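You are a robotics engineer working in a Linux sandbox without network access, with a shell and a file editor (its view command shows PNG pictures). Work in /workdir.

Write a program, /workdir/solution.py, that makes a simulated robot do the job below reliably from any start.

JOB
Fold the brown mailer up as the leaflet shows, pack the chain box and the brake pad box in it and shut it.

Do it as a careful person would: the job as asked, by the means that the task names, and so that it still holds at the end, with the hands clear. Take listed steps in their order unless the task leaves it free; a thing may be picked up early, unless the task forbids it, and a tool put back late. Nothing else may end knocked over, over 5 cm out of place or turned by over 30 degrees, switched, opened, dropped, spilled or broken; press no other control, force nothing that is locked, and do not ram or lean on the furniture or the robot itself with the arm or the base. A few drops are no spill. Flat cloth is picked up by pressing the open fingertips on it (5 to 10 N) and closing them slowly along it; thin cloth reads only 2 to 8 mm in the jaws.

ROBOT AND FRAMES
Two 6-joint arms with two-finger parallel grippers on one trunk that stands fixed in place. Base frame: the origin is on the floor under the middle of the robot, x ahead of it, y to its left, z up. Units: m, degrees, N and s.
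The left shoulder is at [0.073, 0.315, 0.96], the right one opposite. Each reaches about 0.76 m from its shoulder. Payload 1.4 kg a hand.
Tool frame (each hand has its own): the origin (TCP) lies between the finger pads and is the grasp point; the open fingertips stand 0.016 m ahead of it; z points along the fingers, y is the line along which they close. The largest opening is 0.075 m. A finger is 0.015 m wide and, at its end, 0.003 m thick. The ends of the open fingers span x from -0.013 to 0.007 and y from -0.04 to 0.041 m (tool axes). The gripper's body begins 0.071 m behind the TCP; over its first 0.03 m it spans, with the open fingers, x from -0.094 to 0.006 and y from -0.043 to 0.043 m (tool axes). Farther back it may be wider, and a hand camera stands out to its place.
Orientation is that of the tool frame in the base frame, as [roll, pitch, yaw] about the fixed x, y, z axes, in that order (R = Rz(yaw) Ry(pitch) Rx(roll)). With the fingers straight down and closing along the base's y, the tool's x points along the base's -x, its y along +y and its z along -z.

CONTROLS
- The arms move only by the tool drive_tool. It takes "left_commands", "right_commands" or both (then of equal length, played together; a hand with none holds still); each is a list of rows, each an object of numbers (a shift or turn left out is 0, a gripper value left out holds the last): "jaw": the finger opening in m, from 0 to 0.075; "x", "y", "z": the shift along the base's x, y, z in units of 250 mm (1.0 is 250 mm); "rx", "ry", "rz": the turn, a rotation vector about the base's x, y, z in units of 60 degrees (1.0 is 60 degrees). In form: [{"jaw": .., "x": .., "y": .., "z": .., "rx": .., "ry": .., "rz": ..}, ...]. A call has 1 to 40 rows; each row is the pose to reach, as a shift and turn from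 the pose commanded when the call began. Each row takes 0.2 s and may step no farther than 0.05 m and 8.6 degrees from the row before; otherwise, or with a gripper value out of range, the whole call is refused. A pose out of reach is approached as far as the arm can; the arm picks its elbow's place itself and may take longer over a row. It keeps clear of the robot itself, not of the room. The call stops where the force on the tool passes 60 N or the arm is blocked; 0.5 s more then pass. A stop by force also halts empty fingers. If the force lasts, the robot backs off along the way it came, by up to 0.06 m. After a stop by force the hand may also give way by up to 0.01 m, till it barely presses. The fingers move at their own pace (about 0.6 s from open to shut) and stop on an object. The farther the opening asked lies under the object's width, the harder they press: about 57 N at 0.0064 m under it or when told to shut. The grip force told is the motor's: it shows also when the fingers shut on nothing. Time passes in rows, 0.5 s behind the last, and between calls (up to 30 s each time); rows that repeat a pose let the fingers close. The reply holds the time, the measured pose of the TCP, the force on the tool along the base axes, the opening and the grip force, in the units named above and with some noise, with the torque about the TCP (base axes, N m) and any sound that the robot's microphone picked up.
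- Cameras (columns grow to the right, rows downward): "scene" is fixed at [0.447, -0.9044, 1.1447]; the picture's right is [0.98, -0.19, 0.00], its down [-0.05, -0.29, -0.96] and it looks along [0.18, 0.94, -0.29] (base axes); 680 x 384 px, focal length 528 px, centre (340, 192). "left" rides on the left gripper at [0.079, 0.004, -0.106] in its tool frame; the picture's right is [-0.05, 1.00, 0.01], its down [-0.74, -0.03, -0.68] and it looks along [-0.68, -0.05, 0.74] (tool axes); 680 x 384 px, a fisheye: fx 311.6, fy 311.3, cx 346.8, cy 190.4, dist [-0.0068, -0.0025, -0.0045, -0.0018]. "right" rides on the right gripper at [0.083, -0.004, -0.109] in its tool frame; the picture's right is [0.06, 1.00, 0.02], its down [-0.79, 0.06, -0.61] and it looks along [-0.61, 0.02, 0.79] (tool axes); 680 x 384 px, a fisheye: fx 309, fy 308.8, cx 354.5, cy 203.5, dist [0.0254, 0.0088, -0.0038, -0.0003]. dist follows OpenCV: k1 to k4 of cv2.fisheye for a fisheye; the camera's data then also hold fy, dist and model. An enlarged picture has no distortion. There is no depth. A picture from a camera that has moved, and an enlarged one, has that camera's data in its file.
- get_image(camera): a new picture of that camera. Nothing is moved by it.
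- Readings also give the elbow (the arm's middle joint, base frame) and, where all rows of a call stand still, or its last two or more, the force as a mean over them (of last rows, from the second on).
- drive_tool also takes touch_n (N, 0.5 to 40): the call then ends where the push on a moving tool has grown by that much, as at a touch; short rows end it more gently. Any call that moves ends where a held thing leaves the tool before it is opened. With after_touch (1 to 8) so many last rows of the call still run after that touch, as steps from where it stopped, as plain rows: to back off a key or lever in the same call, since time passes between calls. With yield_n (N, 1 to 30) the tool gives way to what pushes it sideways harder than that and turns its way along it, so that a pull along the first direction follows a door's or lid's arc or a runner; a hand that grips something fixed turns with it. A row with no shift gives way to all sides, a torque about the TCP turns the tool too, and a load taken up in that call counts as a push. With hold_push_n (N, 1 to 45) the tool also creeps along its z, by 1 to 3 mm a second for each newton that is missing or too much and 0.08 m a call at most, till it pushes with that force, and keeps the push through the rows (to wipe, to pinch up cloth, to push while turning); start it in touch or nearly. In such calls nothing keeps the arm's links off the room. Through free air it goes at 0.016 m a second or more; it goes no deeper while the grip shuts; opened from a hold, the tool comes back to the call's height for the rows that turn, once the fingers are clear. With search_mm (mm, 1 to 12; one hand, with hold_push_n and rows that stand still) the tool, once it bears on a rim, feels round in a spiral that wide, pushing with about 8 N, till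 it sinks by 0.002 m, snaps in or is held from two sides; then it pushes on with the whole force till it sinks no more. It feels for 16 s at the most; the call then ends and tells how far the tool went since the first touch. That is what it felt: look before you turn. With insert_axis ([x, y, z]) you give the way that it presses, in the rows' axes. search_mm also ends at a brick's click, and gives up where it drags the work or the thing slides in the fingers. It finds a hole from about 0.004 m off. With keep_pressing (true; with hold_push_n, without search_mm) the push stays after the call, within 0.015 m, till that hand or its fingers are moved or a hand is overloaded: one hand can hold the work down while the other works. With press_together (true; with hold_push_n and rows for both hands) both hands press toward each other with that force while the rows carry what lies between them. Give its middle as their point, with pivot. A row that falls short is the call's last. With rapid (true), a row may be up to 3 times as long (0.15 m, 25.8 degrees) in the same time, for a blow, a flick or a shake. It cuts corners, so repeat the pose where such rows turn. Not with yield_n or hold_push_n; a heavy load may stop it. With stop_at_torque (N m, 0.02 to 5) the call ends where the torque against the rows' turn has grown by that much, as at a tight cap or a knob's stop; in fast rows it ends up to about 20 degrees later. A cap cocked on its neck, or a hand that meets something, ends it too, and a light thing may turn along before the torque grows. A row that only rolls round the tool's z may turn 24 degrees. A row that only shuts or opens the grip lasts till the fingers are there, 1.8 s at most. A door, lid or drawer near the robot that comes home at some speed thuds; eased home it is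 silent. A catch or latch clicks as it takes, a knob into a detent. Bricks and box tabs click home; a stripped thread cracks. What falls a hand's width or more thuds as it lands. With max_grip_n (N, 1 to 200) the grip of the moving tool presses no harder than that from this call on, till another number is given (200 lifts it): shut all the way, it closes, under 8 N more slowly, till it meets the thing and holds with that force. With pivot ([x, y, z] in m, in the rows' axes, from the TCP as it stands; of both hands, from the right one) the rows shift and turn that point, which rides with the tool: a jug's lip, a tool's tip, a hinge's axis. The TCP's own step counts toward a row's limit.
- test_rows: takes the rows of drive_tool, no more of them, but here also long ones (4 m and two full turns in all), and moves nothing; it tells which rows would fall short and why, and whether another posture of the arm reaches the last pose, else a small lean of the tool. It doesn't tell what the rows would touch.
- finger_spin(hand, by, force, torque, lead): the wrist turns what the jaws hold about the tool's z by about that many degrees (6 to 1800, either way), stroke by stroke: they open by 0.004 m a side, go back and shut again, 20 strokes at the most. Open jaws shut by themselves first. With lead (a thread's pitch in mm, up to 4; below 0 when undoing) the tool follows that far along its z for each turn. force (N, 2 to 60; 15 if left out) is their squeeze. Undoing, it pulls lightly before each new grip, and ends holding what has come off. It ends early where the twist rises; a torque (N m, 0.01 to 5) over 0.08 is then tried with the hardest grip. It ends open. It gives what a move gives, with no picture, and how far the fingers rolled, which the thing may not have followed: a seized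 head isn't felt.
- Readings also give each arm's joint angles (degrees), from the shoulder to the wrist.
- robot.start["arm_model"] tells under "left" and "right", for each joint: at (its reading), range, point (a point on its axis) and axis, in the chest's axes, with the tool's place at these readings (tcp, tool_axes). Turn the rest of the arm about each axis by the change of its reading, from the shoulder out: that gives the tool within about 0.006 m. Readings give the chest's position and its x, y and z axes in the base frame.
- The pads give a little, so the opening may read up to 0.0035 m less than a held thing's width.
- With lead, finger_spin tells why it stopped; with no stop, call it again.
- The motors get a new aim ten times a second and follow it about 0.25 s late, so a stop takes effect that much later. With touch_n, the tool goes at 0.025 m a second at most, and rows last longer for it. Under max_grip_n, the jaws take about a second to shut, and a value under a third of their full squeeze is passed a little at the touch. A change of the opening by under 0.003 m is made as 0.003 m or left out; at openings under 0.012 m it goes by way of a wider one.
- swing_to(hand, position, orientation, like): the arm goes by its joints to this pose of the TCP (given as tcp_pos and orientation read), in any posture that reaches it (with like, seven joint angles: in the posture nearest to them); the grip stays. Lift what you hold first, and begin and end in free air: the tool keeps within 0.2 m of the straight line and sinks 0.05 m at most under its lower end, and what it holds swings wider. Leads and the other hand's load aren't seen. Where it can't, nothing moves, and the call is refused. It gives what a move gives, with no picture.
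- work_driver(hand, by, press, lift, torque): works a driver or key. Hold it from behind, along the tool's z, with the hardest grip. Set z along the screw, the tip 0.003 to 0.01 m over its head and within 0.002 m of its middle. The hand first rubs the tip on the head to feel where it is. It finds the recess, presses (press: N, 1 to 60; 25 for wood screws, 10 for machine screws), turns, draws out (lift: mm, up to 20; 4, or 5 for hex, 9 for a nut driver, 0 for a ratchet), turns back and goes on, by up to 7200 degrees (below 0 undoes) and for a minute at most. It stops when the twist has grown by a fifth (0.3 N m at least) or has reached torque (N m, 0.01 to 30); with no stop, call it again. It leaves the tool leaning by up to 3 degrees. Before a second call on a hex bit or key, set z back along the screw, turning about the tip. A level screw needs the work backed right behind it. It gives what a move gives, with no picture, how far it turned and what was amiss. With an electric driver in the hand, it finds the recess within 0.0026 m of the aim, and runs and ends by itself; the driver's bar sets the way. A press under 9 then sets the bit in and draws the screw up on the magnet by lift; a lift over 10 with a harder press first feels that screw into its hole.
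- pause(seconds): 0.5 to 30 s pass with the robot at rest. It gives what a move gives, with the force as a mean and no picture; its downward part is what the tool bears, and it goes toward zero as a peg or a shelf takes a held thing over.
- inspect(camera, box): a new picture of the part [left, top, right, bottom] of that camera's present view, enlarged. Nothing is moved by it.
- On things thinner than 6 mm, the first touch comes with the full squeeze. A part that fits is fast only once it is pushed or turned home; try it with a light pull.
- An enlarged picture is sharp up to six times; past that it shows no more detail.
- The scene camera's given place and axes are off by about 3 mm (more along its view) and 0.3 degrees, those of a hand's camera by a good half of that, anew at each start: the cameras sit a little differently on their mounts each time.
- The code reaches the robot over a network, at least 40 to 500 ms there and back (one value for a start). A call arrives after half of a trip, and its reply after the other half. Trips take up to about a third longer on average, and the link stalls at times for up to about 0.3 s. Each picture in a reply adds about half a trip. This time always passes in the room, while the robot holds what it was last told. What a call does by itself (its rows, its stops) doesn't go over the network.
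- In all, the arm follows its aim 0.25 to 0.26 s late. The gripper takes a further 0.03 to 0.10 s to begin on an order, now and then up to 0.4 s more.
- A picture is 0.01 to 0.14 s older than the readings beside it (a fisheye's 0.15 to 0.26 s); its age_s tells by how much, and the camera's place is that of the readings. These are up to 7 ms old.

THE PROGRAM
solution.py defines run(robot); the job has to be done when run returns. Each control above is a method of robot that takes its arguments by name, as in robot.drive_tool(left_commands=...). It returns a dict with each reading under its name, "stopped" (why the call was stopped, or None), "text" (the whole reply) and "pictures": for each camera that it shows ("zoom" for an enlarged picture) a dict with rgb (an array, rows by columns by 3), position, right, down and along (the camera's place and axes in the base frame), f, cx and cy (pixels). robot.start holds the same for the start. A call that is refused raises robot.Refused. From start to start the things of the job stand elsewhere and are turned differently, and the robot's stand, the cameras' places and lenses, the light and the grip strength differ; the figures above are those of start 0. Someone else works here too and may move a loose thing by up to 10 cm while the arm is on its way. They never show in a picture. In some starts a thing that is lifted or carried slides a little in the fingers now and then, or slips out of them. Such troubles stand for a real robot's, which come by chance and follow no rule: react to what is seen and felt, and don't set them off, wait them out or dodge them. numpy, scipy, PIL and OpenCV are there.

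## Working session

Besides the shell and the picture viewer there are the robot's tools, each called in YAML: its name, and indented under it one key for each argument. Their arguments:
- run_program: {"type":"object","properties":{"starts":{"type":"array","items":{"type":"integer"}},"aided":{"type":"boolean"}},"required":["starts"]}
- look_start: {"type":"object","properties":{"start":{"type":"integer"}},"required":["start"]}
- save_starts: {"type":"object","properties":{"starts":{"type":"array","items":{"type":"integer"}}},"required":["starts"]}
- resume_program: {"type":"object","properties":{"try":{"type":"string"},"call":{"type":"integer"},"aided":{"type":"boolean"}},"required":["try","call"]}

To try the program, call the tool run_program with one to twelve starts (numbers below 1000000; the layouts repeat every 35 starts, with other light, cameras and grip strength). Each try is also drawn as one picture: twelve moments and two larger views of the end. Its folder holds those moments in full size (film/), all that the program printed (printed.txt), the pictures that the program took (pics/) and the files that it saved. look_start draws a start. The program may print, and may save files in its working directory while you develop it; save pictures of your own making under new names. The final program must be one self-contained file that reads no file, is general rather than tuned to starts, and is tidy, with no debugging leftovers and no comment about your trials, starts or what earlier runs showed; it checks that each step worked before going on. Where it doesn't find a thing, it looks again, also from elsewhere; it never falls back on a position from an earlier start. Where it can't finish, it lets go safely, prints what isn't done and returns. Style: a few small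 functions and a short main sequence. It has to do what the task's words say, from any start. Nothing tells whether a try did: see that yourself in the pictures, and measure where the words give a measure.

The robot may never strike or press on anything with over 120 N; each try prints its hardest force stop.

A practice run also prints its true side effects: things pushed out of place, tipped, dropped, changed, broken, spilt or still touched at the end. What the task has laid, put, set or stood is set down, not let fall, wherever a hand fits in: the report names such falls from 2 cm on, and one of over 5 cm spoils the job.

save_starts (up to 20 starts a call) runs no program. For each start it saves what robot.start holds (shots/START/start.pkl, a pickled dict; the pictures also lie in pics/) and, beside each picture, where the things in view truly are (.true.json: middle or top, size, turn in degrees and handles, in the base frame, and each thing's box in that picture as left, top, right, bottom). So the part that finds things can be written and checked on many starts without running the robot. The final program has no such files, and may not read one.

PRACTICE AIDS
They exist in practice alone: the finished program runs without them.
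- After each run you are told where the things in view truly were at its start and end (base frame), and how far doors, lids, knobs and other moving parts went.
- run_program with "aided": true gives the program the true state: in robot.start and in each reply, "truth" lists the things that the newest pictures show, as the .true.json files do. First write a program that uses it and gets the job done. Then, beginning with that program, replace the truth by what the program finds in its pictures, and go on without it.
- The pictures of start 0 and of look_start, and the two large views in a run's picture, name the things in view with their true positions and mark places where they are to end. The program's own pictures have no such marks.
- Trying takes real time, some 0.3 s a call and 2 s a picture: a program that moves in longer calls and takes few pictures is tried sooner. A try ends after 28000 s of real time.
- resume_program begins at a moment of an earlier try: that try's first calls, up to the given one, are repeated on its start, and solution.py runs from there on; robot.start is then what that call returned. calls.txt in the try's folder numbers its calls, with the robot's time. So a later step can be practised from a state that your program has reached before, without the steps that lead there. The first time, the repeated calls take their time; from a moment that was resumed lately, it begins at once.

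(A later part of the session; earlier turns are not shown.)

```bash
cd /workdir && ls src dev && wc -l src/* && cat solution.py && cat dev/harness.py
```

```text
dev:
__pycache__
build.py
cal1.pkl
cal13.pkl
cal24.pkl
cal27.pkl
calfit.py
chk.py
dry.py
exp_cal.py
harness.py
kin0.py
lab.py
off.py
seq_walls.py
sheet.py
t.py
tr
vis0.py

src:
a_geometry.py
b_mailer.py
c_arm.py
d_motion.py
e_vision.py
f_survey.py
g_walls.py
h_sides.py
   84 src/a_geometry.py
   93 src/b_mailer.py
  117 src/c_arm.py
  125 src/d_motion.py
  135 src/e_vision.py
   59 src/f_survey.py
  111 src/g_walls.py
   82 src/h_sides.py
  806 total
import sys;sys.path.insert(0,'/workdir/dev')
from harness import *
def run(robot):
    rig,m=begin(robot);L,R=rig.arms[LEFT],rig.arms[RIGHT];rig.talk=0
    S=lambda:sync(angles=False)
    S();R.jaw=30
    at=lambda z,x=84:finger(m,RIGHT,(x,-12,z),-8,25,-30)
    for f in (7,10):
        rig.trace({RIGHT:[at(50,80)]},10,max_grip_n=200)
        rig.press({RIGHT:f*m.frame[:3,0]});tab(f)
        for z in (38,25,11):
            rig.trace({RIGHT:[at(z)]},3);tab(z)
        rig.press({RIGHT:0*Z});rig.trace({RIGHT:[at(11,80)]});tab('free')
    rig.rise(RIGHT,height=80);S()
    at=lambda z:finger(m,RIGHT,(87+(z-68)*.17,-8,z),10,22)
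    R.jaw=0;rig.trace({RIGHT:[at(80)]},4)
    rig.trace({RIGHT:[at(69)]},3);tab('touch')
    for f in (5,10,20):
        rig.press({RIGHT:f*at(0)[:3,2]});tab(f)
    rig.rise(RIGHT,height=100);tab('off')
import sys,pickle,time,glob,os,copy
sys.path.insert(0,'/workdir/dev');import build;build.load(globals())
np.set_printoptions(precision=1,suppress=True,linewidth=220)
SHORT=lambda n:''.join(w[0] for w in n.replace('brown mailer ','').split())
class H: old={}
def autotrace(name,r):
    if not getattr(H,'m',None) or not hasattr(H,'G'): return
    fr=sys._getframe(2);st=[]
    while fr:
        n=fr.f_code.co_name
        if n not in('call','play','g','<lambda>','<module>','_run_code','_run_module_as_main','run'): st.append(n)
        fr=fr.f_back
    old=H.old;ch=[]
    new={SHORT(n):t['now'] for n,t in H.truth.items() if 'now' in t}
    if 'brown mailer' in H.truth:
        p=true_place();new['tilt']=H.truth['brown mailer'].get('tilt',0)
        if abs(p-old.get('M',0)).max()>1.6: old['M']=p;ch.append(f'M{p.round().astype(int)}')
    for k,v in new.items():
        if abs(v-old.get(k,0))>1.5: old[k]=v;ch.append(f'{k}={v:.0f}')
    F=inv(H.m.frame);hs=[]
    if 'left_joint angles' in r:
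        for a in H.rig.arms.values():
            a.read(r);P=(F@a.hand)[:3,3]
            if norm(np.r_[P,a.opening]-old.get(a.name,0))>1:
                old[a.name]=np.r_[P,a.opening];hs.append(f"{a.name[0].upper()}{P.round().astype(int)} e{(F@(a.hand-a.goal))[:3,3].round().astype(int)} p{(F[:3,:3]@a.load).round().astype(int)} w{a.opening:.0f}")
    with open('trace.txt','a') as f: f.write(re.sub(r' +',' ',f"#{H.n} {'/'.join(st[::-1][-3:])} {' '.join(hs)} | {' '.join(ch)}\n").replace('[ ','[').replace(' p[0 0 0]',''))
def autock(r):
    if not getattr(H,'m',None) or not hasattr(H,'G') or 'left_joint angles' not in r: return
    for a in H.rig.arms.values(): a.read(r)
    key=np.r_[H.t,H.rig.arms[LEFT].joints,H.rig.arms[RIGHT].joints]
    d={k:v for k,v in H.rig.__dict__.items() if k!='robot'}
    with open('ck.pkl','ab') as f: pickle.dump((key,d,H.m,{k:getattr(H,k,None) for k in('n','G','scene','z0','extra','old')}),f)
def stream(f):
    with open(f,'rb') as g:
        while g.peek(1): yield pickle.load(g)
class Proxy:
    def __init__(s,robot): s._r=robot; s.start=robot.start; s.Refused=robot.Refused; H.n=0; H.last=robot.start; H.truth={}; H.shots=0;s.note(robot.start)
    def note(s,r):
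        if 'time_s' in r: H.t=r['time_s']
        H.truth={t['name']:t for t in r.get('truth',[])}
    def __getattr__(s,name):
        f=getattr(s._r,name)
        def g(**kw):
            r=f(**kw); H.n+=1; H.last=r; s.note(r); autotrace(name,r); autock(r)
            if name in('drive_tool','pause','swing_to'):
                extra=[l for l in r['text'].split('\n') if not l.startswith(('left_','right_','chest','time_s','left joints','right joints')) and l.strip()]
                if extra: open('trace.txt','a').write(f'#{H.n} x >> '+' | '.join(extra)[:160]+'\n');print(f'  >>#{H.n}',' | '.join(extra)[:260])
            return r
        return g
_look=Rig.look
def look(self,side):
    v=_look(self,side)
    m=getattr(H,'m',None)
    pickle.dump(dict(pic=v.picture,camera=v.camera,reading=v.reading,side=side,truth=H.truth,G=getattr(H,'G',None),place=m and m.place,angles=m and dict(m.angles),hands={k:(a.hand,a.opening,a.joints) for k,a in self.arms.items()},tag=getattr(H,'tag','')),open(f'v{H.n:04d}.pkl','wb'))
    v.n=H.n
    return v
Rig.look=look
def tpose(t): return lying(*1000*np.array(t['centre'][:2]),t['yaw'])
def flat(T): return np.r_[T[:2,3],bearing(T[:,0])]
def true_place(name='brown mailer'):
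    return flat(H.G@tpose(H.truth[name]))
def sync(m=None,angles=True):
    m=m or H.m
    if 'brown mailer' in H.truth: m.place=true_place()
    for n,t in H.truth.items():
        k=n.replace('brown mailer ','')
        if angles and k in m.angles and 'now' in t: m.angles[k]=t['now']
def state():
    out=''
    if 'brown mailer' in H.truth: out=f"M{flat(inv(H.m.frame)@lying(*true_place()))}"+(f" tilt{H.truth['brown mailer']['tilt']}" if H.truth['brown mailer'].get('tilt') else '')
    return out+' '+' '.join(f"{SHORT(n)}={t['now']:.0f}" for n,t in sorted(H.truth.items()) if abs(t.get('now',0))>.5)
def log(msg,*sides):
    F=inv(H.m.frame);o=[]
    for s in sides:
        a=H.rig.arms[s];o.append(f"{a.name[0]}{(F@a.hand)[:3,3]} e{(F@(a.hand-a.goal))[:3,3]} F{(F[:3,:3]@a.force).round().astype(int)} w{a.opening:.1f}")
    print(f'#{H.n} {msg}',*o,state())
def mark(name): print(f'CK {name} call {H.n} t={H.t}')
def begin(robot):
    p=Proxy(robot)
    if robot.start['time_s']>1:
        rig=Rig.__new__(Rig);rig.robot=p;H.rig=rig
        key=np.r_[H.t,np.array(robot.start['left_joint angles'])[JOINTS],np.array(robot.start['right_joint angles'])[JOINTS]]
        C=[pickle.load(open(f,'rb')) for f in glob.glob('/workdir/ck/*.pkl') if abs(float(os.path.basename(f).split('_')[0])-H.t)<20]
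        for f in sorted(glob.glob('/workdir/runs/*/ck.pkl'))[::-1]:
            if any(norm(c[0]-key)<.2 for c in C): break
            C+=[c for c in stream(f) if abs(c[0][0]-H.t)<5]
        k,d,H.m,h=min(C,key=lambda c:norm(c[0]-key));print('resume mismatch',norm(k-key).round(2))
        rig.__dict__.update(d)
        for a,b in h.items(): setattr(H,a,b)
        for a in rig.arms.values():
            if not hasattr(a,'push'): a.push=a.load=np.zeros(3)
        return rig,H.m
    rig=H.rig=Rig(p);H.scene={k:v for k,v in robot.start['pictures']['scene'].items() if k!='rgb'};H.m=None
    m,sights=survey(rig);H.m=m;H.sights=sights;H.G=np.eye(4);H.z0=740
    if 'brown mailer' in H.truth: H.G=m.frame@inv(tpose(H.truth['brown mailer']));H.z0=1000*H.truth['brown mailer']['foot_top_z'][0]
    E=np.array([(m.frame@c@inv(v.arm.mount)-v.placed(v.arm.errors)@inv(v.arm.mount))[:3,3] for v,c,w in sights])
    print('survey',len(sights),m.place,'res',E.std(0).round(2).tolist(),'G',flat(H.G),'cpu',round(time.process_time()))
    return rig,m
def save(im,msg=''):
    im=np.ascontiguousarray(im[...,::-1]).astype('uint8'); cv2.putText(im,f'{H.shots} {msg}',(5,20),0,.6,(0,255,255),2); cv2.imwrite(f's{H.shots:03d}.png',im); H.shots+=1
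def shot(msg='',P=(0,20,50),half=150):
    sc=H.scene;d=(carry(inv(H.G)@H.m.frame,P)+H.z0*Z)/1000-sc['position'];z=d@sc['along'];u=sc['cx']+sc['f']*(d@sc['right'])/z;v=sc['cy']+sc['f']*(d@sc['down'])/z;w=sc['f']*half/1000/z
    save(H.rig.robot.inspect(camera='scene',box=[u-w,v-w,u+w,v+w])['pictures']['zoom']['rgb'],msg)
def peek(side,msg=''): save(H.rig.look(side).picture['rgb'],msg)
import re
def row_to(side,T):
    arm=H.rig.arms[side];q,mg=arm.solve(T,arm.aim);tcp=arm.chain(q)[0]@inv(TIPS);b=arm.order@inv(TIPS)
    return dict(zip(('x','y','z','rx','ry','rz','jaw'),map(float,(*(tcp-b)[:3,3]/250,*untwist(tcp@inv(b))[3:]/60,min(arm.jaw,75)/1000))))
def probe(side,T):
    t=H.rig.robot.test_rows(**{H.rig.arms[side].name+'_commands':[row_to(side,T)]})['text']
    k=re.search(r'short by ([\d.]+) m',t)
    return (1000*float(k.group(1)) if k else 0),t
def zoom(side,P,half=40,msg=''):
    v=_look(H.rig,side);W=carry(H.m.frame,P);u=v.pixels(W);w=310*half/norm(W-v.camera[:3,3])
    save(H.rig.robot.inspect(camera=v.arm.name,box=[u[0]-w*1.7,u[1]-w,u[0]+w*1.7,u[1]+w])['pictures']['zoom']['rgb'],msg)
def ang(*names): return [next((t['now'] for n,t in H.truth.items() if SHORT(n)==k and 'now' in t),np.nan) for k in names]
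def tab(msg,s='r'):
    a=ang(s+'ow',s+'wt',s+'iw');p=H.m.spot(INNER[1],(226.3,0,1.5),dict(zip((OUTER[1],RIM[1],INNER[1]),np.nan_to_num(a))))
    print(H.n,msg,a,ang('fw','bw'),f'tab {p[0]:.2f} {p[2]:.2f}')
```

```bash
cd /workdir && cat src/a_geometry.py src/b_mailer.py src/c_arm.py
```

```text
"""Fold the mailer as the leaflet shows, pack the chain box and the brake pad box, and shut it.

Lengths are in mm and angles in degrees. The world frame lies under the base frame, z = 0 on the mat.
The mailer's frame lies under the middle of its floor, x to its right side and y toward its lid.
A hand's pose is that of the point between its fingertips.
"""
import re

import cv2
import numpy as np
from numpy.linalg import inv, norm
from scipy.spatial.transform import Rotation

X, Y, Z = np.eye(3)
LEFT, RIGHT = -1, 1


class Trouble(Exception):
    """A step did not work."""


# ---------------------------------------------------------------- geometry

def rot(axis, angle=1.0):
    return cv2.Rodrigues(np.radians(angle) * np.asarray(axis, float))[0]


def pose(turn=np.eye(3), place=(0, 0, 0)):
    result = np.eye(4)
    result[:3, :3], result[:3, 3] = turn, place
    return result


def shift(x=0, y=0, z=0):
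    return pose(place=(x, y, z))


def from_axes(axes, metres):
    return pose(Rotation.from_matrix(np.transpose(axes)).as_matrix(), 1000 * np.array(metres))


def about(point, axis, angle=1.0):
    turn = rot(axis, angle)
    return pose(turn, point - turn @ point)


def lying(x, y, yaw):
    return pose(rot(Z, yaw), (x, y, 0))


def twist(six):
    return pose(rot(six[3:]), six[:3])


def untwist(frame):
    return np.r_[frame[:3, 3], Rotation.from_matrix(frame[:3, :3]).as_rotvec(degrees=True)]


def carry(frame, points):
    return np.asarray(points, float) @ frame[:3, :3].T + frame[:3, 3]


def heading(angle):
    return rot(Z, angle)[:, 0]


def bearing(vector):
    return np.degrees(np.arctan2(vector[1], vector[0]))


def wrap(angle, period=360):
    return (angle + period / 2) % period - period / 2


def hand_at(point, camera, lean=0, toward=0):
    """Fingers down with the camera on the given bearing, then leaning toward another bearing."""
    return pose(rot(heading(toward + 90), lean) @ rot(Z, camera) @ np.diag([1.0, -1, -1]), point)


def jacobian(function, values, step=0.01):
    here = function(values)
    return here, np.array([function(values + d) - here for d in step * np.eye(len(values))]).T / step


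# ---------------------------------------------------------------- the mailer's cut

CARD = 3.0
FLOOR, FRONT, BACK, LID, FLAP = 'floor', 'front wall', 'back wall', 'lid', 'tuck flap'
FRONT_EAR, BACK_EAR, OUTER, RIM, INNER, WING = (
    {LEFT: 'left ' + name, RIGHT: 'right ' + name}
    for name in ('front ear', 'back ear', 'outer wall', 'wall top', 'inner wall', 'wing'))


def cut_panels():
    """Each panel of the flat blank: its parent, a point on its crease, the way out from that, its outline."""
    def mirrored(half, flip):
        return np.vstack([half, np.multiply(half[::-1], flip)])

    ear = np.array([(90, 56.8), (135.4, 56.8), (139.4, 60.5), (139.4, 98.5), (114.8, 112.7), (90, 114.4)])
    wing = np.array([(82.3, 119.2), (91.2, 120.4), (99.9, 124.1), (108.8, 130.1), (117.8, 138.8),
                     (126.7, 149.7), (135.4, 162.9), (135.4, 194.7), (82.3, 214.1)])
    flap = [(77.3, 221.2), (77.3, 255.6), (75.5, 263.8), (71.1, 270.8), (64.1, 275.2), (55.9, 277)]
    panels = {FLOOR: (None, 0, Y, mirrored([(93.3, -54), (93.3, 54)], (-1, 1))),
              FRONT: (FLOOR, 54, -Y, mirrored([(90, -117), (90, -54)], (-1, 1))),
              BACK: (FLOOR, 54, Y, mirrored([(90, 54), (90, 117)], (-1, 1))),
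              LID: (BACK, 117, Y, mirrored([(82.3, 117), (82.3, 221.2)], (-1, 1))),
              FLAP: (LID, 221.2, Y, mirrored(flap, (-1, 1)))}
    for s in (LEFT, RIGHT):
        panels[FRONT_EAR[s]] = FRONT, 90, s * X, ear * (s, -1)
        panels[BACK_EAR[s]] = BACK, 90, s * X, ear * (s, 1)
        panels[WING[s]] = LID, 82.3, s * X, wing * (s, 1)
        panels[OUTER[s]] = FLOOR, 93.3, s * X, mirrored([(s * 93.3, 55.3), (s * 156.3, 55.3)], (1, -1))
        panels[RIM[s]] = OUTER[s], 156.3, s * X, mirrored([(s * 156.3, 51.3), (s * 163.2, 51.3)], (1, -1))
        panels[INNER[s]] = RIM[s], 163.2, s * X, mirrored([(s * 163.2, 51.3), (s * 223.4, 47.8)], (1, -1))
    return {name: (parent, reach * out + CARD / 2 * Z, out, outline)
            for name, (parent, reach, out, outline) in panels.items()}


PANELS = cut_panels()


def sides_of(outline):
    """The start, the run and the outward normal of each side of a convex outline."""
    run = np.roll(outline, -1, 0) - outline
    normal = run[:, ::-1] * (1, -1) / norm(run, axis=1)[:, None]
    return outline, run, normal * np.sign(((outline - outline.mean(0)) * normal).sum(1))[:, None]


def outside(outline, points):
    """How far points lie outside a convex outline."""
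    start, _, normal = sides_of(outline)
    return (points[..., :2] @ normal.T - (start * normal).sum(1)).max(-1)


def cut_edges(name):
    """Points along a panel's plain cut edges, with their outward normals."""
    rows = np.array([(*(start + run * part), 0, *normal, 0)
                     for start, run, normal in zip(*sides_of(PANELS[name][3]))
                     for part in np.arange(2, norm(run) - 1, 4) / norm(run)])
    points, normals = rows[:, :3], rows[:, 3:]
    x, y = abs(points[:, :2]).T
    plain = ~((x > 223) & (y > 16) & (y < 41)) & ~((x < 13) & (points[:, 1] < -116))
    for panel in PANELS.values():
        plain &= outside(panel[3], points + 0.5 * normals) > 0
    return points[plain], normals[plain]


EDGES = {name: cut_edges(name) for name in PANELS}


class Mailer:
    """Where the mailer is thought to lie (x, y, yaw) and how far each crease is folded."""

    def __init__(self, place, angles=None):
        self.place = np.array(place, float)
        self.angles = dict(angles or dict.fromkeys(PANELS, 0.0))

    @property
    def frame(self):
        return lying(*self.place)

    def folds(self, changes={}):
        """For each panel, the motion from the flat blank to its folded place, in the mailer's frame."""
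        angles, folds = {**self.angles, **changes}, {None: np.eye(4)}
        for name, (parent, crease, out, _) in PANELS.items():
            folds[name] = folds[parent] @ about(crease, (out[1], -out[0], 0), angles[name])
        return folds

    def spot(self, name, flat_point, changes={}):
        return carry(self.folds(changes)[name], flat_point)

    def hand(self, side, point, camera, lean=0, toward=0):
        """A hand's pose in the world from one given for the mailer's right side."""
        camera, toward = 90 + side * (camera - 90), 90 + side * (toward - 90)
        return self.frame @ hand_at(np.multiply(point, (side, 1, 1)), camera, lean, toward)


# ---------------------------------------------------------------- the arms

JOINTS = [0, 1, 3, 4, 5, 6]
TIPS = shift(1.5, 0, 16)
LINK_WEIGHTS = np.array([14.4, 9.6, 4.6, 3.9, 6.9])
PUSH_STEP = 2.5
GIVE = np.array([0.27, 0.22, 0.3, 5, 5, 6])  # of each joint, per N m
# An arm's errors: joint offsets, sag of four joints per N m, camera tilt, place over the mat, shoulder tilt.
USUAL_ERRORS = np.r_[np.zeros(6), 0.04, 0.13, 0.45, 0.9, 0, 0, 0, 0, 0, -740, 0, -0.7]
ERROR_SPREAD = np.r_[0.4, 0.6, 0.6, 3, 2, 2, 0.04, 0.06, 0.15, 0.2, [0.15] * 3, 15, 3, 20, 0.3, 0.4]


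class Arm:
    """One arm's kinematics, with the errors between its readings and its true pose."""

    def __init__(self, start, side):
        self.side, self.name = side, 'left' if side == LEFT else 'right'
        model = {key: np.array(value) for key, value in start['arm_model'][self.name].items()}
        chest = from_axes(start['chest axes'], start['chest position'])
        self.zero, self.range = model['at'][JOINTS], model['range'][JOINTS]
        self.points = carry(chest, 1000 * model['point'][JOINTS])
        axes = model['axis'][JOINTS] @ chest[:3, :3].T
        self.axes = axes / norm(axes, axis=1)[:, None]
        self.tips = chest @ from_axes(model['tool_axes'], model['tcp']) @ TIPS
        self.errors, self.mat_tint = USUAL_ERRORS, None
        self.read(start)
        self.aim, self.order, self.jaw = self.joints, self.reading, self.opening
        self.push = self.load = np.zeros(3)
        lens = start['pictures'][self.name]
        self.mount = inv(self.reading) @ from_axes([lens['right'], lens['down'], lens['along']], lens['position'])

    def read(self, reply):
        self.joints = np.array(reply[self.name + '_joint angles'])[JOINTS]
        turn = Rotation.from_euler('xyz', reply[self.name + '_orientation'], degrees=True).as_matrix()
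        self.reading = from_axes(turn.T, reply[self.name + '_tcp_pos']) @ TIPS
        self.opening = 1000 * reply[self.name + '_grip_width']
        self.force = np.array(reply[self.name + '_wrist_force'])

    def chain(self, joints):
        """The hand's pose and each joint's point and axis, in the base frame of a faultless arm."""
        frame, points, axes = np.eye(4), np.zeros((6, 3)), np.zeros((6, 3))
        for j, angle in enumerate(joints - self.zero):
            points[j], axes[j] = carry(frame, self.points[j]), frame[:3, :3] @ self.axes[j]
            frame = frame @ about(self.points[j], self.axes[j], angle)
        return frame @ self.tips, points, axes

    def slack(self, joints, errors):
        """How far the joints truly stand from their readings."""
        hand, points, axes = self.chain(joints)
        centres = np.vstack([(points[1:4] + points[2:5]) / 2, points[5] - 40 * hand[:3, 2],
                             carry(hand, (-42, 0, -106))])
        levers = np.array([LINK_WEIGHTS[j:] @ (centres[j:] - points[j + 1]) for j in range(4)]) / 1000
        torques = axes[1:5, 1] * levers[:, 0] - axes[1:5, 0] * levers[:, 1]
        return errors[:6] + np.r_[0, errors[6:10] * torques, 0]

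    def stand(self, errors):
        return shift(*errors[13:16]) @ about(self.points[1], (*errors[16:], 0))

    def true_pose(self, joints, errors=None):
        errors = self.errors if errors is None else errors
        return self.stand(errors) @ self.chain(joints + self.slack(joints, errors))[0]

    def correction(self, joints, errors=None):
        """What takes a pose that is read at these joints to the true one."""
        return self.true_pose(joints, errors) @ inv(self.chain(joints)[0])

    @property
    def goal(self):
        return self.true_pose(self.aim)

    @property
    def hand(self):
        return self.correction(self.joints) @ self.reading

    @property
    def tip(self):
        """Where the fingertips are, as the arm bends under its push by more than the readings tell."""
        return self.hand[:3, 3] - 0.8 * self.load

    def step_to(self, aim):
        """Take the next aim, with the soft joints wound up for the push that the fingertips are to give."""
        hand, points, axes = self.chain(aim)
        self.load = self.load + (self.push - self.load) / max(1, norm(self.push - self.load) / PUSH_STEP)
        torques = np.cross(axes, hand[:3, 3] - points) @ self.load / 1000
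        self.aim, self.order = aim, self.chain(aim + GIVE * torques)[0]

    def rows(self, aims):
        """The rows of one call that lead through these aims."""
        begin, rows = self.order @ inv(TIPS), []
        for aim in aims:
            self.step_to(aim)
            tcp = self.order @ inv(TIPS)
            values = *(tcp - begin)[:3, 3] / 250, *untwist(tcp @ inv(begin))[3:] / 60, min(self.jaw, 75) / 1000
            rows.append(dict(zip(('x', 'y', 'z', 'rx', 'ry', 'rz', 'jaw'), map(float, values))))
        return rows

    def solve(self, target, seed=None):
        """The joint readings that bring the hand to a pose, and their margin to the joints' limits."""
        target = inv(self.stand(self.errors)) @ target
        if seed is None:
            swing = bearing(carry(target, (-45, 0, -190)) - self.points[0])
            seed = (self.side * swing, 40, 70, 50, 90, self.side * wrap(swing - bearing(-target[:3, 0])))
        joints = np.array(seed, float)
        for _ in range(40):
            hand, points, axes = self.chain(joints)
            turn = cv2.Rodrigues(target[:3, :3] @ hand[:3, :3].T)[0].ravel()
            miss = np.r_[target[:3, 3] - hand[:3, 3], 200 * turn]
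            if norm(miss) < 0.05:
                break
            slope = np.hstack([np.cross(axes, hand[:3, 3] - points), 200 * axes])
            step = np.degrees(np.linalg.solve(slope @ slope.T + 10 * np.eye(6), slope @ miss))
            joints += step * min(1, 25 / abs(step).max())
        joints = wrap(joints - self.slack(joints - self.errors[:6], self.errors))
        margin = min((joints - self.range[:, 0]).min(), (self.range[:, 1] - joints).min())
        return joints, margin if norm(miss) < 1 else -norm(miss)
```

```bash
cd /workdir && cat src/d_motion.py src/g_walls.py src/h_sides.py
```

```text
class Rig:
    """Moves the hands, in true poses of the world frame, and takes pictures."""

    def __init__(self, robot):
        self.robot = robot
        self.arms = {side: Arm(robot.start, side) for side in (LEFT, RIGHT)}
        self.unsure = set(self.arms)

    def call(self, control, **arguments):
        reply = getattr(self.robot, control)(**arguments)
        for arm in self.arms.values():
            arm.read(reply)
        return reply

    def wait(self, seconds):
        self.call('pause', seconds=seconds)

    def play(self, tracks, **options):
        """Run rows of joint angles, for one arm or both."""
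        count = max(map(len, tracks.values()))
        for first in range(0, count, 40):
            rows = range(first, min(count, first + 40))
            commands = {self.arms[side].name + '_commands': self.arms[side].rows([track[min(row, len(track) - 1)] for row in rows])
                        for side, track in tracks.items()}
            reply = self.call('drive_tool', **commands, **options)
            stopped, short = reply['stopped'], re.findall(r'short by ([\d.]+) m and ([\d.]+)', reply['text'])
            if short:
                self.unsure |= set(tracks)
            if stopped:
                for arm in self.arms.values():
                    arm.order = arm.reading
            if stopped and 'left the tool' in stopped:
                done = first + int(re.search(r'\d+|$', stopped)[0] or len(rows)) - 1
                rest = {side: track[min(done, len(track) - 1):] for side, track in tracks.items()}
                return self.play({**{side: [arm.aim] for side, arm in self.arms.items()}, **rest}, **{**options, 'rapid': True})
            if stopped or any(1000 * float(metres) + float(degrees) > 12 for metres, degrees in short):
                for side in tracks:
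                    self.arms[side].aim, self.arms[side].order = self.arms[side].joints, self.arms[side].reading
                raise Trouble('a move fell short (%s)' % (stopped or 'out of reach'))

    def joints_for(self, side, target, seed=None):
        joints, margin = self.arms[side].solve(target, seed)
        if margin < 0:
            raise Trouble('a place is out of reach for the %s hand' % self.arms[side].name)
        return joints

    def trace(self, paths, pace=10, **options):
        """Take hands along straight lines through poses, by so many mm a row; two hands keep in step."""
        tracks = {side: [self.arms[side].aim] for side in paths}
        last = [self.arms[side].goal for side in paths]
        for poses in zip(*paths.values()):
            steps = [np.r_[(b - a)[:3, 3], untwist(b @ inv(a))[3:]] for a, b in zip(last, poses)]
            count = 1 + int(max(max(norm(step[:3]) / pace, norm(step[3:]) / 7) for step in steps))
            for side, start, step in zip(paths, last, steps):
                for part in np.arange(1, count + 1) / count:
                    target = pose(rot(step[3:], part) @ start[:3, :3], start[:3, 3] + part * step[:3])
                    tracks[side].append(self.joints_for(side, target, tracks[side][-1]))
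            last = poses
        self.play({side: track[1:] for side, track in tracks.items()}, **options)

    def labour(self, paths, most=10):
        """Trace against a load: at each pose the push is set anew by how far the soft wrist trails."""
        for poses in zip(*paths.values()):
            self.trace({side: [target] for side, target in zip(paths, poses)}, 6)
            for side, target in zip(paths, poses):
                arm = self.arms[side]
                push = arm.push + 0.2 * (target[:3, 3] - arm.tip)
                arm.push = push / max(1, norm(push) / most)
            if getattr(self,'talk',0): log(f'p{norm(arm.push):.1f}', *paths)  #DBG

    def glide(self, targets):
        """Take hands through free air to poses, joint by joint."""
        tracks = {}
        for side, target in targets.items():
            arm, end = self.arms[side], self.joints_for(side, target)
            poses = [arm.chain(joints)[0] for joints in np.linspace(arm.aim, end, 9)]
            steps = [untwist(inv(a) @ b) for a, b in zip(poses, poses[1:])]
            count = 1 + int(8 * max(max(norm(step[:3]) / 40, norm(step[3:]) / 8) for step in steps))
            tracks[side] = np.linspace(arm.aim, end, count + 1)[1:]
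        self.play(tracks)
        for side in self.unsure & set(targets):
            self.restate(self.arms[side])

    def rise(self, *sides, height=90):
        """Stop pushing and take the hands straight up."""
        if any(self.arms[side].push.any() for side in sides):
            self.press(dict.fromkeys(sides, 0 * Z))
        goals = {side: self.arms[side].goal for side in sides}
        self.trace({side: [shift(z=max(0, height - goal[2, 3])) @ goal] for side, goal in goals.items()}, 20)

    def reach(self, targets, jaw, height=120):
        """Go up, over and gently down to poses."""
        self.rise(*targets, height=height)
        for side in targets:
            self.arms[side].jaw = jaw
        self.glide({side: shift(z=height - target[2, 3]) @ target for side, target in targets.items()})
        self.trace({side: [shift(z=6) @ target, shift(z=3) @ target, target] for side, target in targets.items()}, 20)

    def restate(self, arm):
        """Rows are relative: give the pose once outright, so that the robot's order is known."""
        tcp = arm.order @ inv(TIPS)
        angles = Rotation.from_matrix(tcp[:3, :3]).as_euler('xyz', degrees=True)
        self.call('swing_to', hand=arm.name, position=list(tcp[:3, 3] / 1000), orientation=list(angles))
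        self.unsure.discard(arm.side)

    def park(self, *sides):
        self.glide({side: hand_at((290, -430 * side, 200), 180 + 30 * side) for side in sides})

    def grip(self, side, jaw, **options):
        self.arms[side].jaw = jaw
        self.play({side: [self.arms[side].aim] * 2}, **options)

    def press(self, pushes):
        """Push with these forces from where the hands stand, and through the moves that follow."""
        for side, push in pushes.items():
            self.arms[side].push = push
        count = 1 + int(max(norm(arm.push - arm.load) for arm in self.arms.values()) / PUSH_STEP)
        self.play({side: [self.arms[side].aim] * count for side in pushes})

    def look(self, side):
        arm = self.arms[side]
        self.wait(0.5)
        return View(self.robot.get_image(camera=arm.name)['pictures'][arm.name], arm)


# ---------------------------------------------------------------- folding the tray

def finger(mailer, side, point, out, toward_robot, jaw=0):
    """A hand that closes along the mailer's x and leans outward, with its outer fingertip at the point."""
    return mailer.hand(side, point, -90, out) @ pose(rot(Y, -toward_robot), (0, side * jaw / 2, 0))


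def hold_down(rig, mailer, side, x, y, jaw):
    """Press the card on the mat with both fingertips."""
    spot = mailer.hand(side, (x, y, CARD + 0.5), 0, 35)
    rig.reach({side: spot}, jaw)
    rig.press({side: -28 * Z})


def drag(rig, mailer, place):
    """Slide the blank toward a place with a fingertip of each hand on its floor."""
    move = np.r_[place[:2] - mailer.place[:2], wrap(place[2] - mailer.place[2])]
    paths = {}
    for side, arm in rig.arms.items():
        arm.jaw = 0
        paths[side] = [hand_at(np.r_[mailer.place[:2] + part * move[:2], CARD] + 75 * heading((part - 0.5) * move[2] - 90 * side),
                               -110 * side, 35, -110 * side) for part in np.linspace(0, 1, 6)]
    rig.reach({side: path[0] for side, path in paths.items()}, 0)
    rig.press({side: 3 * (path[-1] - path[0])[:3, 3] / max(15, norm(path[-1] - path[0])) - 7 * Z for side, path in paths.items()})
    rig.trace(paths, 8)
    mailer.place = mailer.place + move
    log('dragged', LEFT, RIGHT)
    rig.rise(LEFT, RIGHT)


def lift_edge(rig, mailer, side, panel, x, y, slant=14):
    """Push a finger's pad against an edge that lies on the mat and bend it up, so that a finger fits under it."""
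    def edge(angle, gap=0):
        return finger(mailer, side, mailer.spot(panel[RIGHT], (x + gap, y, -0.5), {panel[RIGHT]: angle}), 10, slant, 40)

    rig.reach({side: edge(0, 4)}, 40, 90)
    rig.trace({side: [edge(0)]}, 1.5)
    rig.press({side: mailer.frame[:3, :3] @ (-6 * side, 0, -2)})
    rig.trace({side: [edge(angle) for angle in range(10, 51, 10)]}, 2)
    log('edge', side)
    rig.trace({side: [edge(40), edge(30)]}, 4)
    rig.press({side: 0 * Z})
    rig.trace({side: [edge(25, 15)]})


def behind_wall(mailer, wall, angle, x, radius, under):
    return mailer.spot(wall, (x, (54 + radius) * PANELS[wall][2][1], -under), {wall: angle})


def scoop_lid(rig, mailer, side):
    """Slide one finger in under a wing and bend the back wall part way up by the lid."""
    def at(angle, x, under, lean, slant):
        return finger(mailer, side, behind_wall(mailer, BACK, angle, x, 108, under), lean, slant, 72)

    lift_edge(rig, mailer, side, WING, 135.4, 175, 25)
    rig.arms[side].jaw = 72
    rig.trace({side: [finger(mailer, side, point, 64, 25, 72) for point in ((165, 172, 30), (142, 172, 5), (92, 166, 5))]})
    arc = [at(4, 80, 0, 66, 25), at(8, 66, 5, 68, 25), at(16, 60, 7, 72, 20), at(30, 60, 9, 76, 15), at(45, 60, 10, 76, 15), at(60, 60, 10, 76, 15)]
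    rig.labour({side: arc}, 8)
    rig.arms[side].push = 0 * Z
    rig.trace({side: arc[-2:2:-1] + [at(22, 60, 9, 72, 20), at(22, 165, 9, 72, 20)]})


def tip_up(rig, mailer, side):
    """Press the bent-up lid down on the mat: the blank rocks over, and the front wall stands clear of the mat."""
    arc = [finger(mailer, side, behind_wall(mailer, BACK, angle, 122, 112, -3), 0, 25, 72) for angle in (45, 35, 20, 10, 0)]
    rig.reach({side: arc[0]}, 72, 130)
    rig.trace({side: arc}, 6)
    rig.wait(2)
    rig.rise(side, height=140)
    log('left')


def raise_back(rig, mailer, side):
    def at(angle, x=60):
        return finger(mailer, side, behind_wall(mailer, BACK, angle, x, np.interp(angle, (115, 143), (105, 70)), np.interp(angle, (45, 90, 140), (14, 10, 5))),
                      np.interp(angle, (18, 40, 85, 130), (66, 72, 72, 55)), np.interp(angle, (20, 70), (25, 12)))

    arc = [at(angle) for angle in (18, 28, 40, 55, 70, 85, 100, 115, 130, 140, 144)]
    hold_down(rig, mailer, -side, 30, -2, 30)
    sync(angles=False)
    rig.reach({side: at(18, 165)}, 0, 130)
    rig.labour({side: arc[:6]}, 8)
    rig.arms[side].push = 0 * Z
    rig.trace({side: arc[4:0:-1] + [at(24, 165)]})
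    hold_down(rig, mailer, -side, 200, 0, 75)
    log('moved')
    sync(angles=False)
    arc = [at(angle, np.interp(angle, (85, 130), (60, 30))) for angle in (28, 40, 55, 70, 85, 100, 115, 130, 143, 149)]
    rig.labour({side: arc + arc[-1:]}, 10)
    shot()
    rig.wait(20)
    rig.arms[side].push = 0 * Z
    rig.trace({side: arc[:1:-1] + [at(55, 165)]})
    log('rel')


def crease_front(rig, mailer, side):
    arc = [mailer.hand(side, behind_wall(mailer, FRONT, angle, 45, 50, np.interp(angle, (10, 30, 90), (5, 12, 3))), 0, 42, np.interp(angle, (50, 130), (-65, -25)))
           for angle in (10, 25, 40, 55, 70, 85, 100, 115, 130, 143, 148)]
    rig.reach({side: shift(*20 * Z - 18 * mailer.frame[:3, 1]) @ arc[0]}, 0, 140)
    rig.trace({side: arc[:1]})
    hold_down(rig, mailer, -side, -10, 38, 26)
    rig.labour({side: arc + arc[-1:]}, 10)
    shot()
    rig.wait(20)
    rig.arms[side].push = 0 * Z
    rig.trace({side: arc[:2:-1]})
    log('rel')


def ear_pose(mailer, side, wall, ear, angle):
    way = PANELS[wall][2][1]
    flat_point = (129, way * np.interp(angle, (10, 60, 145), (66, 73, 64)), np.interp(angle, (0, 70), (-6, -4)))
    point = mailer.spot(ear[RIGHT], flat_point, {ear[RIGHT]: angle, wall: np.interp(angle, (0, 30), (84, 88))})
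    if wall == BACK:
        return mailer.hand(side, point, -90, 53, np.interp(angle, (-15, 35, 145), (-10, -45, -60)))
    return mailer.hand(side, point, 0, 44, np.interp(angle, (0, 100), (-45, 0)))


def fold_ear(rig, mailer, side, wall, ear):
    at = lambda angle: ear_pose(mailer, side, wall, ear, angle)
    arc = [at(angle) for angle in (-15, 10, 35, 60, 85, 110, 130, 146)]
    rig.reach({side: shift(*mailer.frame[:3, 0] * 30 * side) @ arc[0]}, 0, 90)
    rig.labour({side: arc}, 5)
    rig.wait(12)
    rig.arms[side].push = 0 * Z
    rig.trace({side: [at(125), at(105), at(85), at(50), shift(*mailer.frame[:3, 0] * 45 * side) @ at(35)]})
    log('ear')


def raise_side(rig, mailer, side):
    def at(x, z, lean):
        return finger(mailer, side, (x, 0, z), lean, 14, 40)

    rig.reach({side: at(228, -0.5, 10)}, 40, 90)
    rig.trace({side: [at(223.4, -0.5, 10)]}, 1.5)
    rig.press({side: mailer.frame[:3, :3] @ (-6 * side, 0, -2)})
    rig.trace({side: [at(222, 15, 10), at(217, 30, 12)]}, 2)
    rig.arms[side].push = mailer.frame[:3, :3] @ (-4 * side, 0, 0)
    rig.trace({side: [at(208, 40, 25), at(187, 48, 38)]}, 3)
    rig.arms[side].push = 0 * Z
    rig.trace({side: [at(245, 25, 38)]})
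    log('up')


def roll_in(rig, mailer, side):
    def at(outer, rolled, x, lean, jaw=0):
        point = mailer.spot(INNER[RIGHT], (x, -10, -4), {OUTER[RIGHT]: outer, RIM[RIGHT]: rolled / 2, INNER[RIGHT]: rolled / 2})
        return finger(mailer, side, point, lean, 22, -jaw)

    def astride(jaw, z, x=96):
        return finger(mailer, side, (x, -10, z), 0, 22, jaw)

    rig.arms[side].jaw = 0
    rig.trace({side: [finger(mailer, side, (x, -10, 8), 50, 22) for x in (235, 200)]})
    rig.labour({side: [at(10, 40, 190, 50), at(30, 45, 193, 45), at(55, 45, 198, 40), at(75, 45, 203, 25)]}, 6)
    rig.arms[side].jaw = 62
    rig.trace({side: [at(75, 45, 203, 25, 62)]}, 12)
    rig.labour({side: [at(92, 60, 205, 10, 62), at(92, 90, 205, 0, 62), at(92, 115, 205, 0, 62)]}, 6)
    shot()
    rig.arms[side].push = -3 * Z
    for jaw, z in ((52, 48), (46, 38), (38, 30), (30, 26), (22, 26), (14, 26)):
        rig.arms[side].jaw = jaw
        rig.trace({side: [astride(jaw, z, max(96, jaw + 50))]}, 5)
    rig.arms[side].push = 0 * Z
    rig.grip(side, 0, max_grip_n=20)
    shot()
    rig.press({side: -10 * Z})
    rig.press({side: 0 * Z})
    rig.grip(side, 0, max_grip_n=200)
    rig.press({side: -20 * Z})
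    rig.press({side: 0 * Z})
    shot()
    rig.grip(side, 16)
    rig.grip(side, 24)
    log('end')


def square_lid(rig, mailer, side):
    """Pinch a wing flat with the lid, and leave the back wall upright."""
    def at(x, angle):
        return mailer.hand(side, behind_wall(mailer, BACK, angle, x, 125, -1.5), 0, 68)

    rig.rise(side, height=130)
    rig.arms[side].jaw = 75
    rig.glide({side: at(165, 86)})
    rig.trace({side: [at(62, 86)]}, 20)
    rig.grip(side, 0)
    rig.trace({side: [at(62, 90)]}, 3)
    shot()
    rig.grip(side, 60)
    rig.trace({side: [at(165, 88)]}, 20)
```

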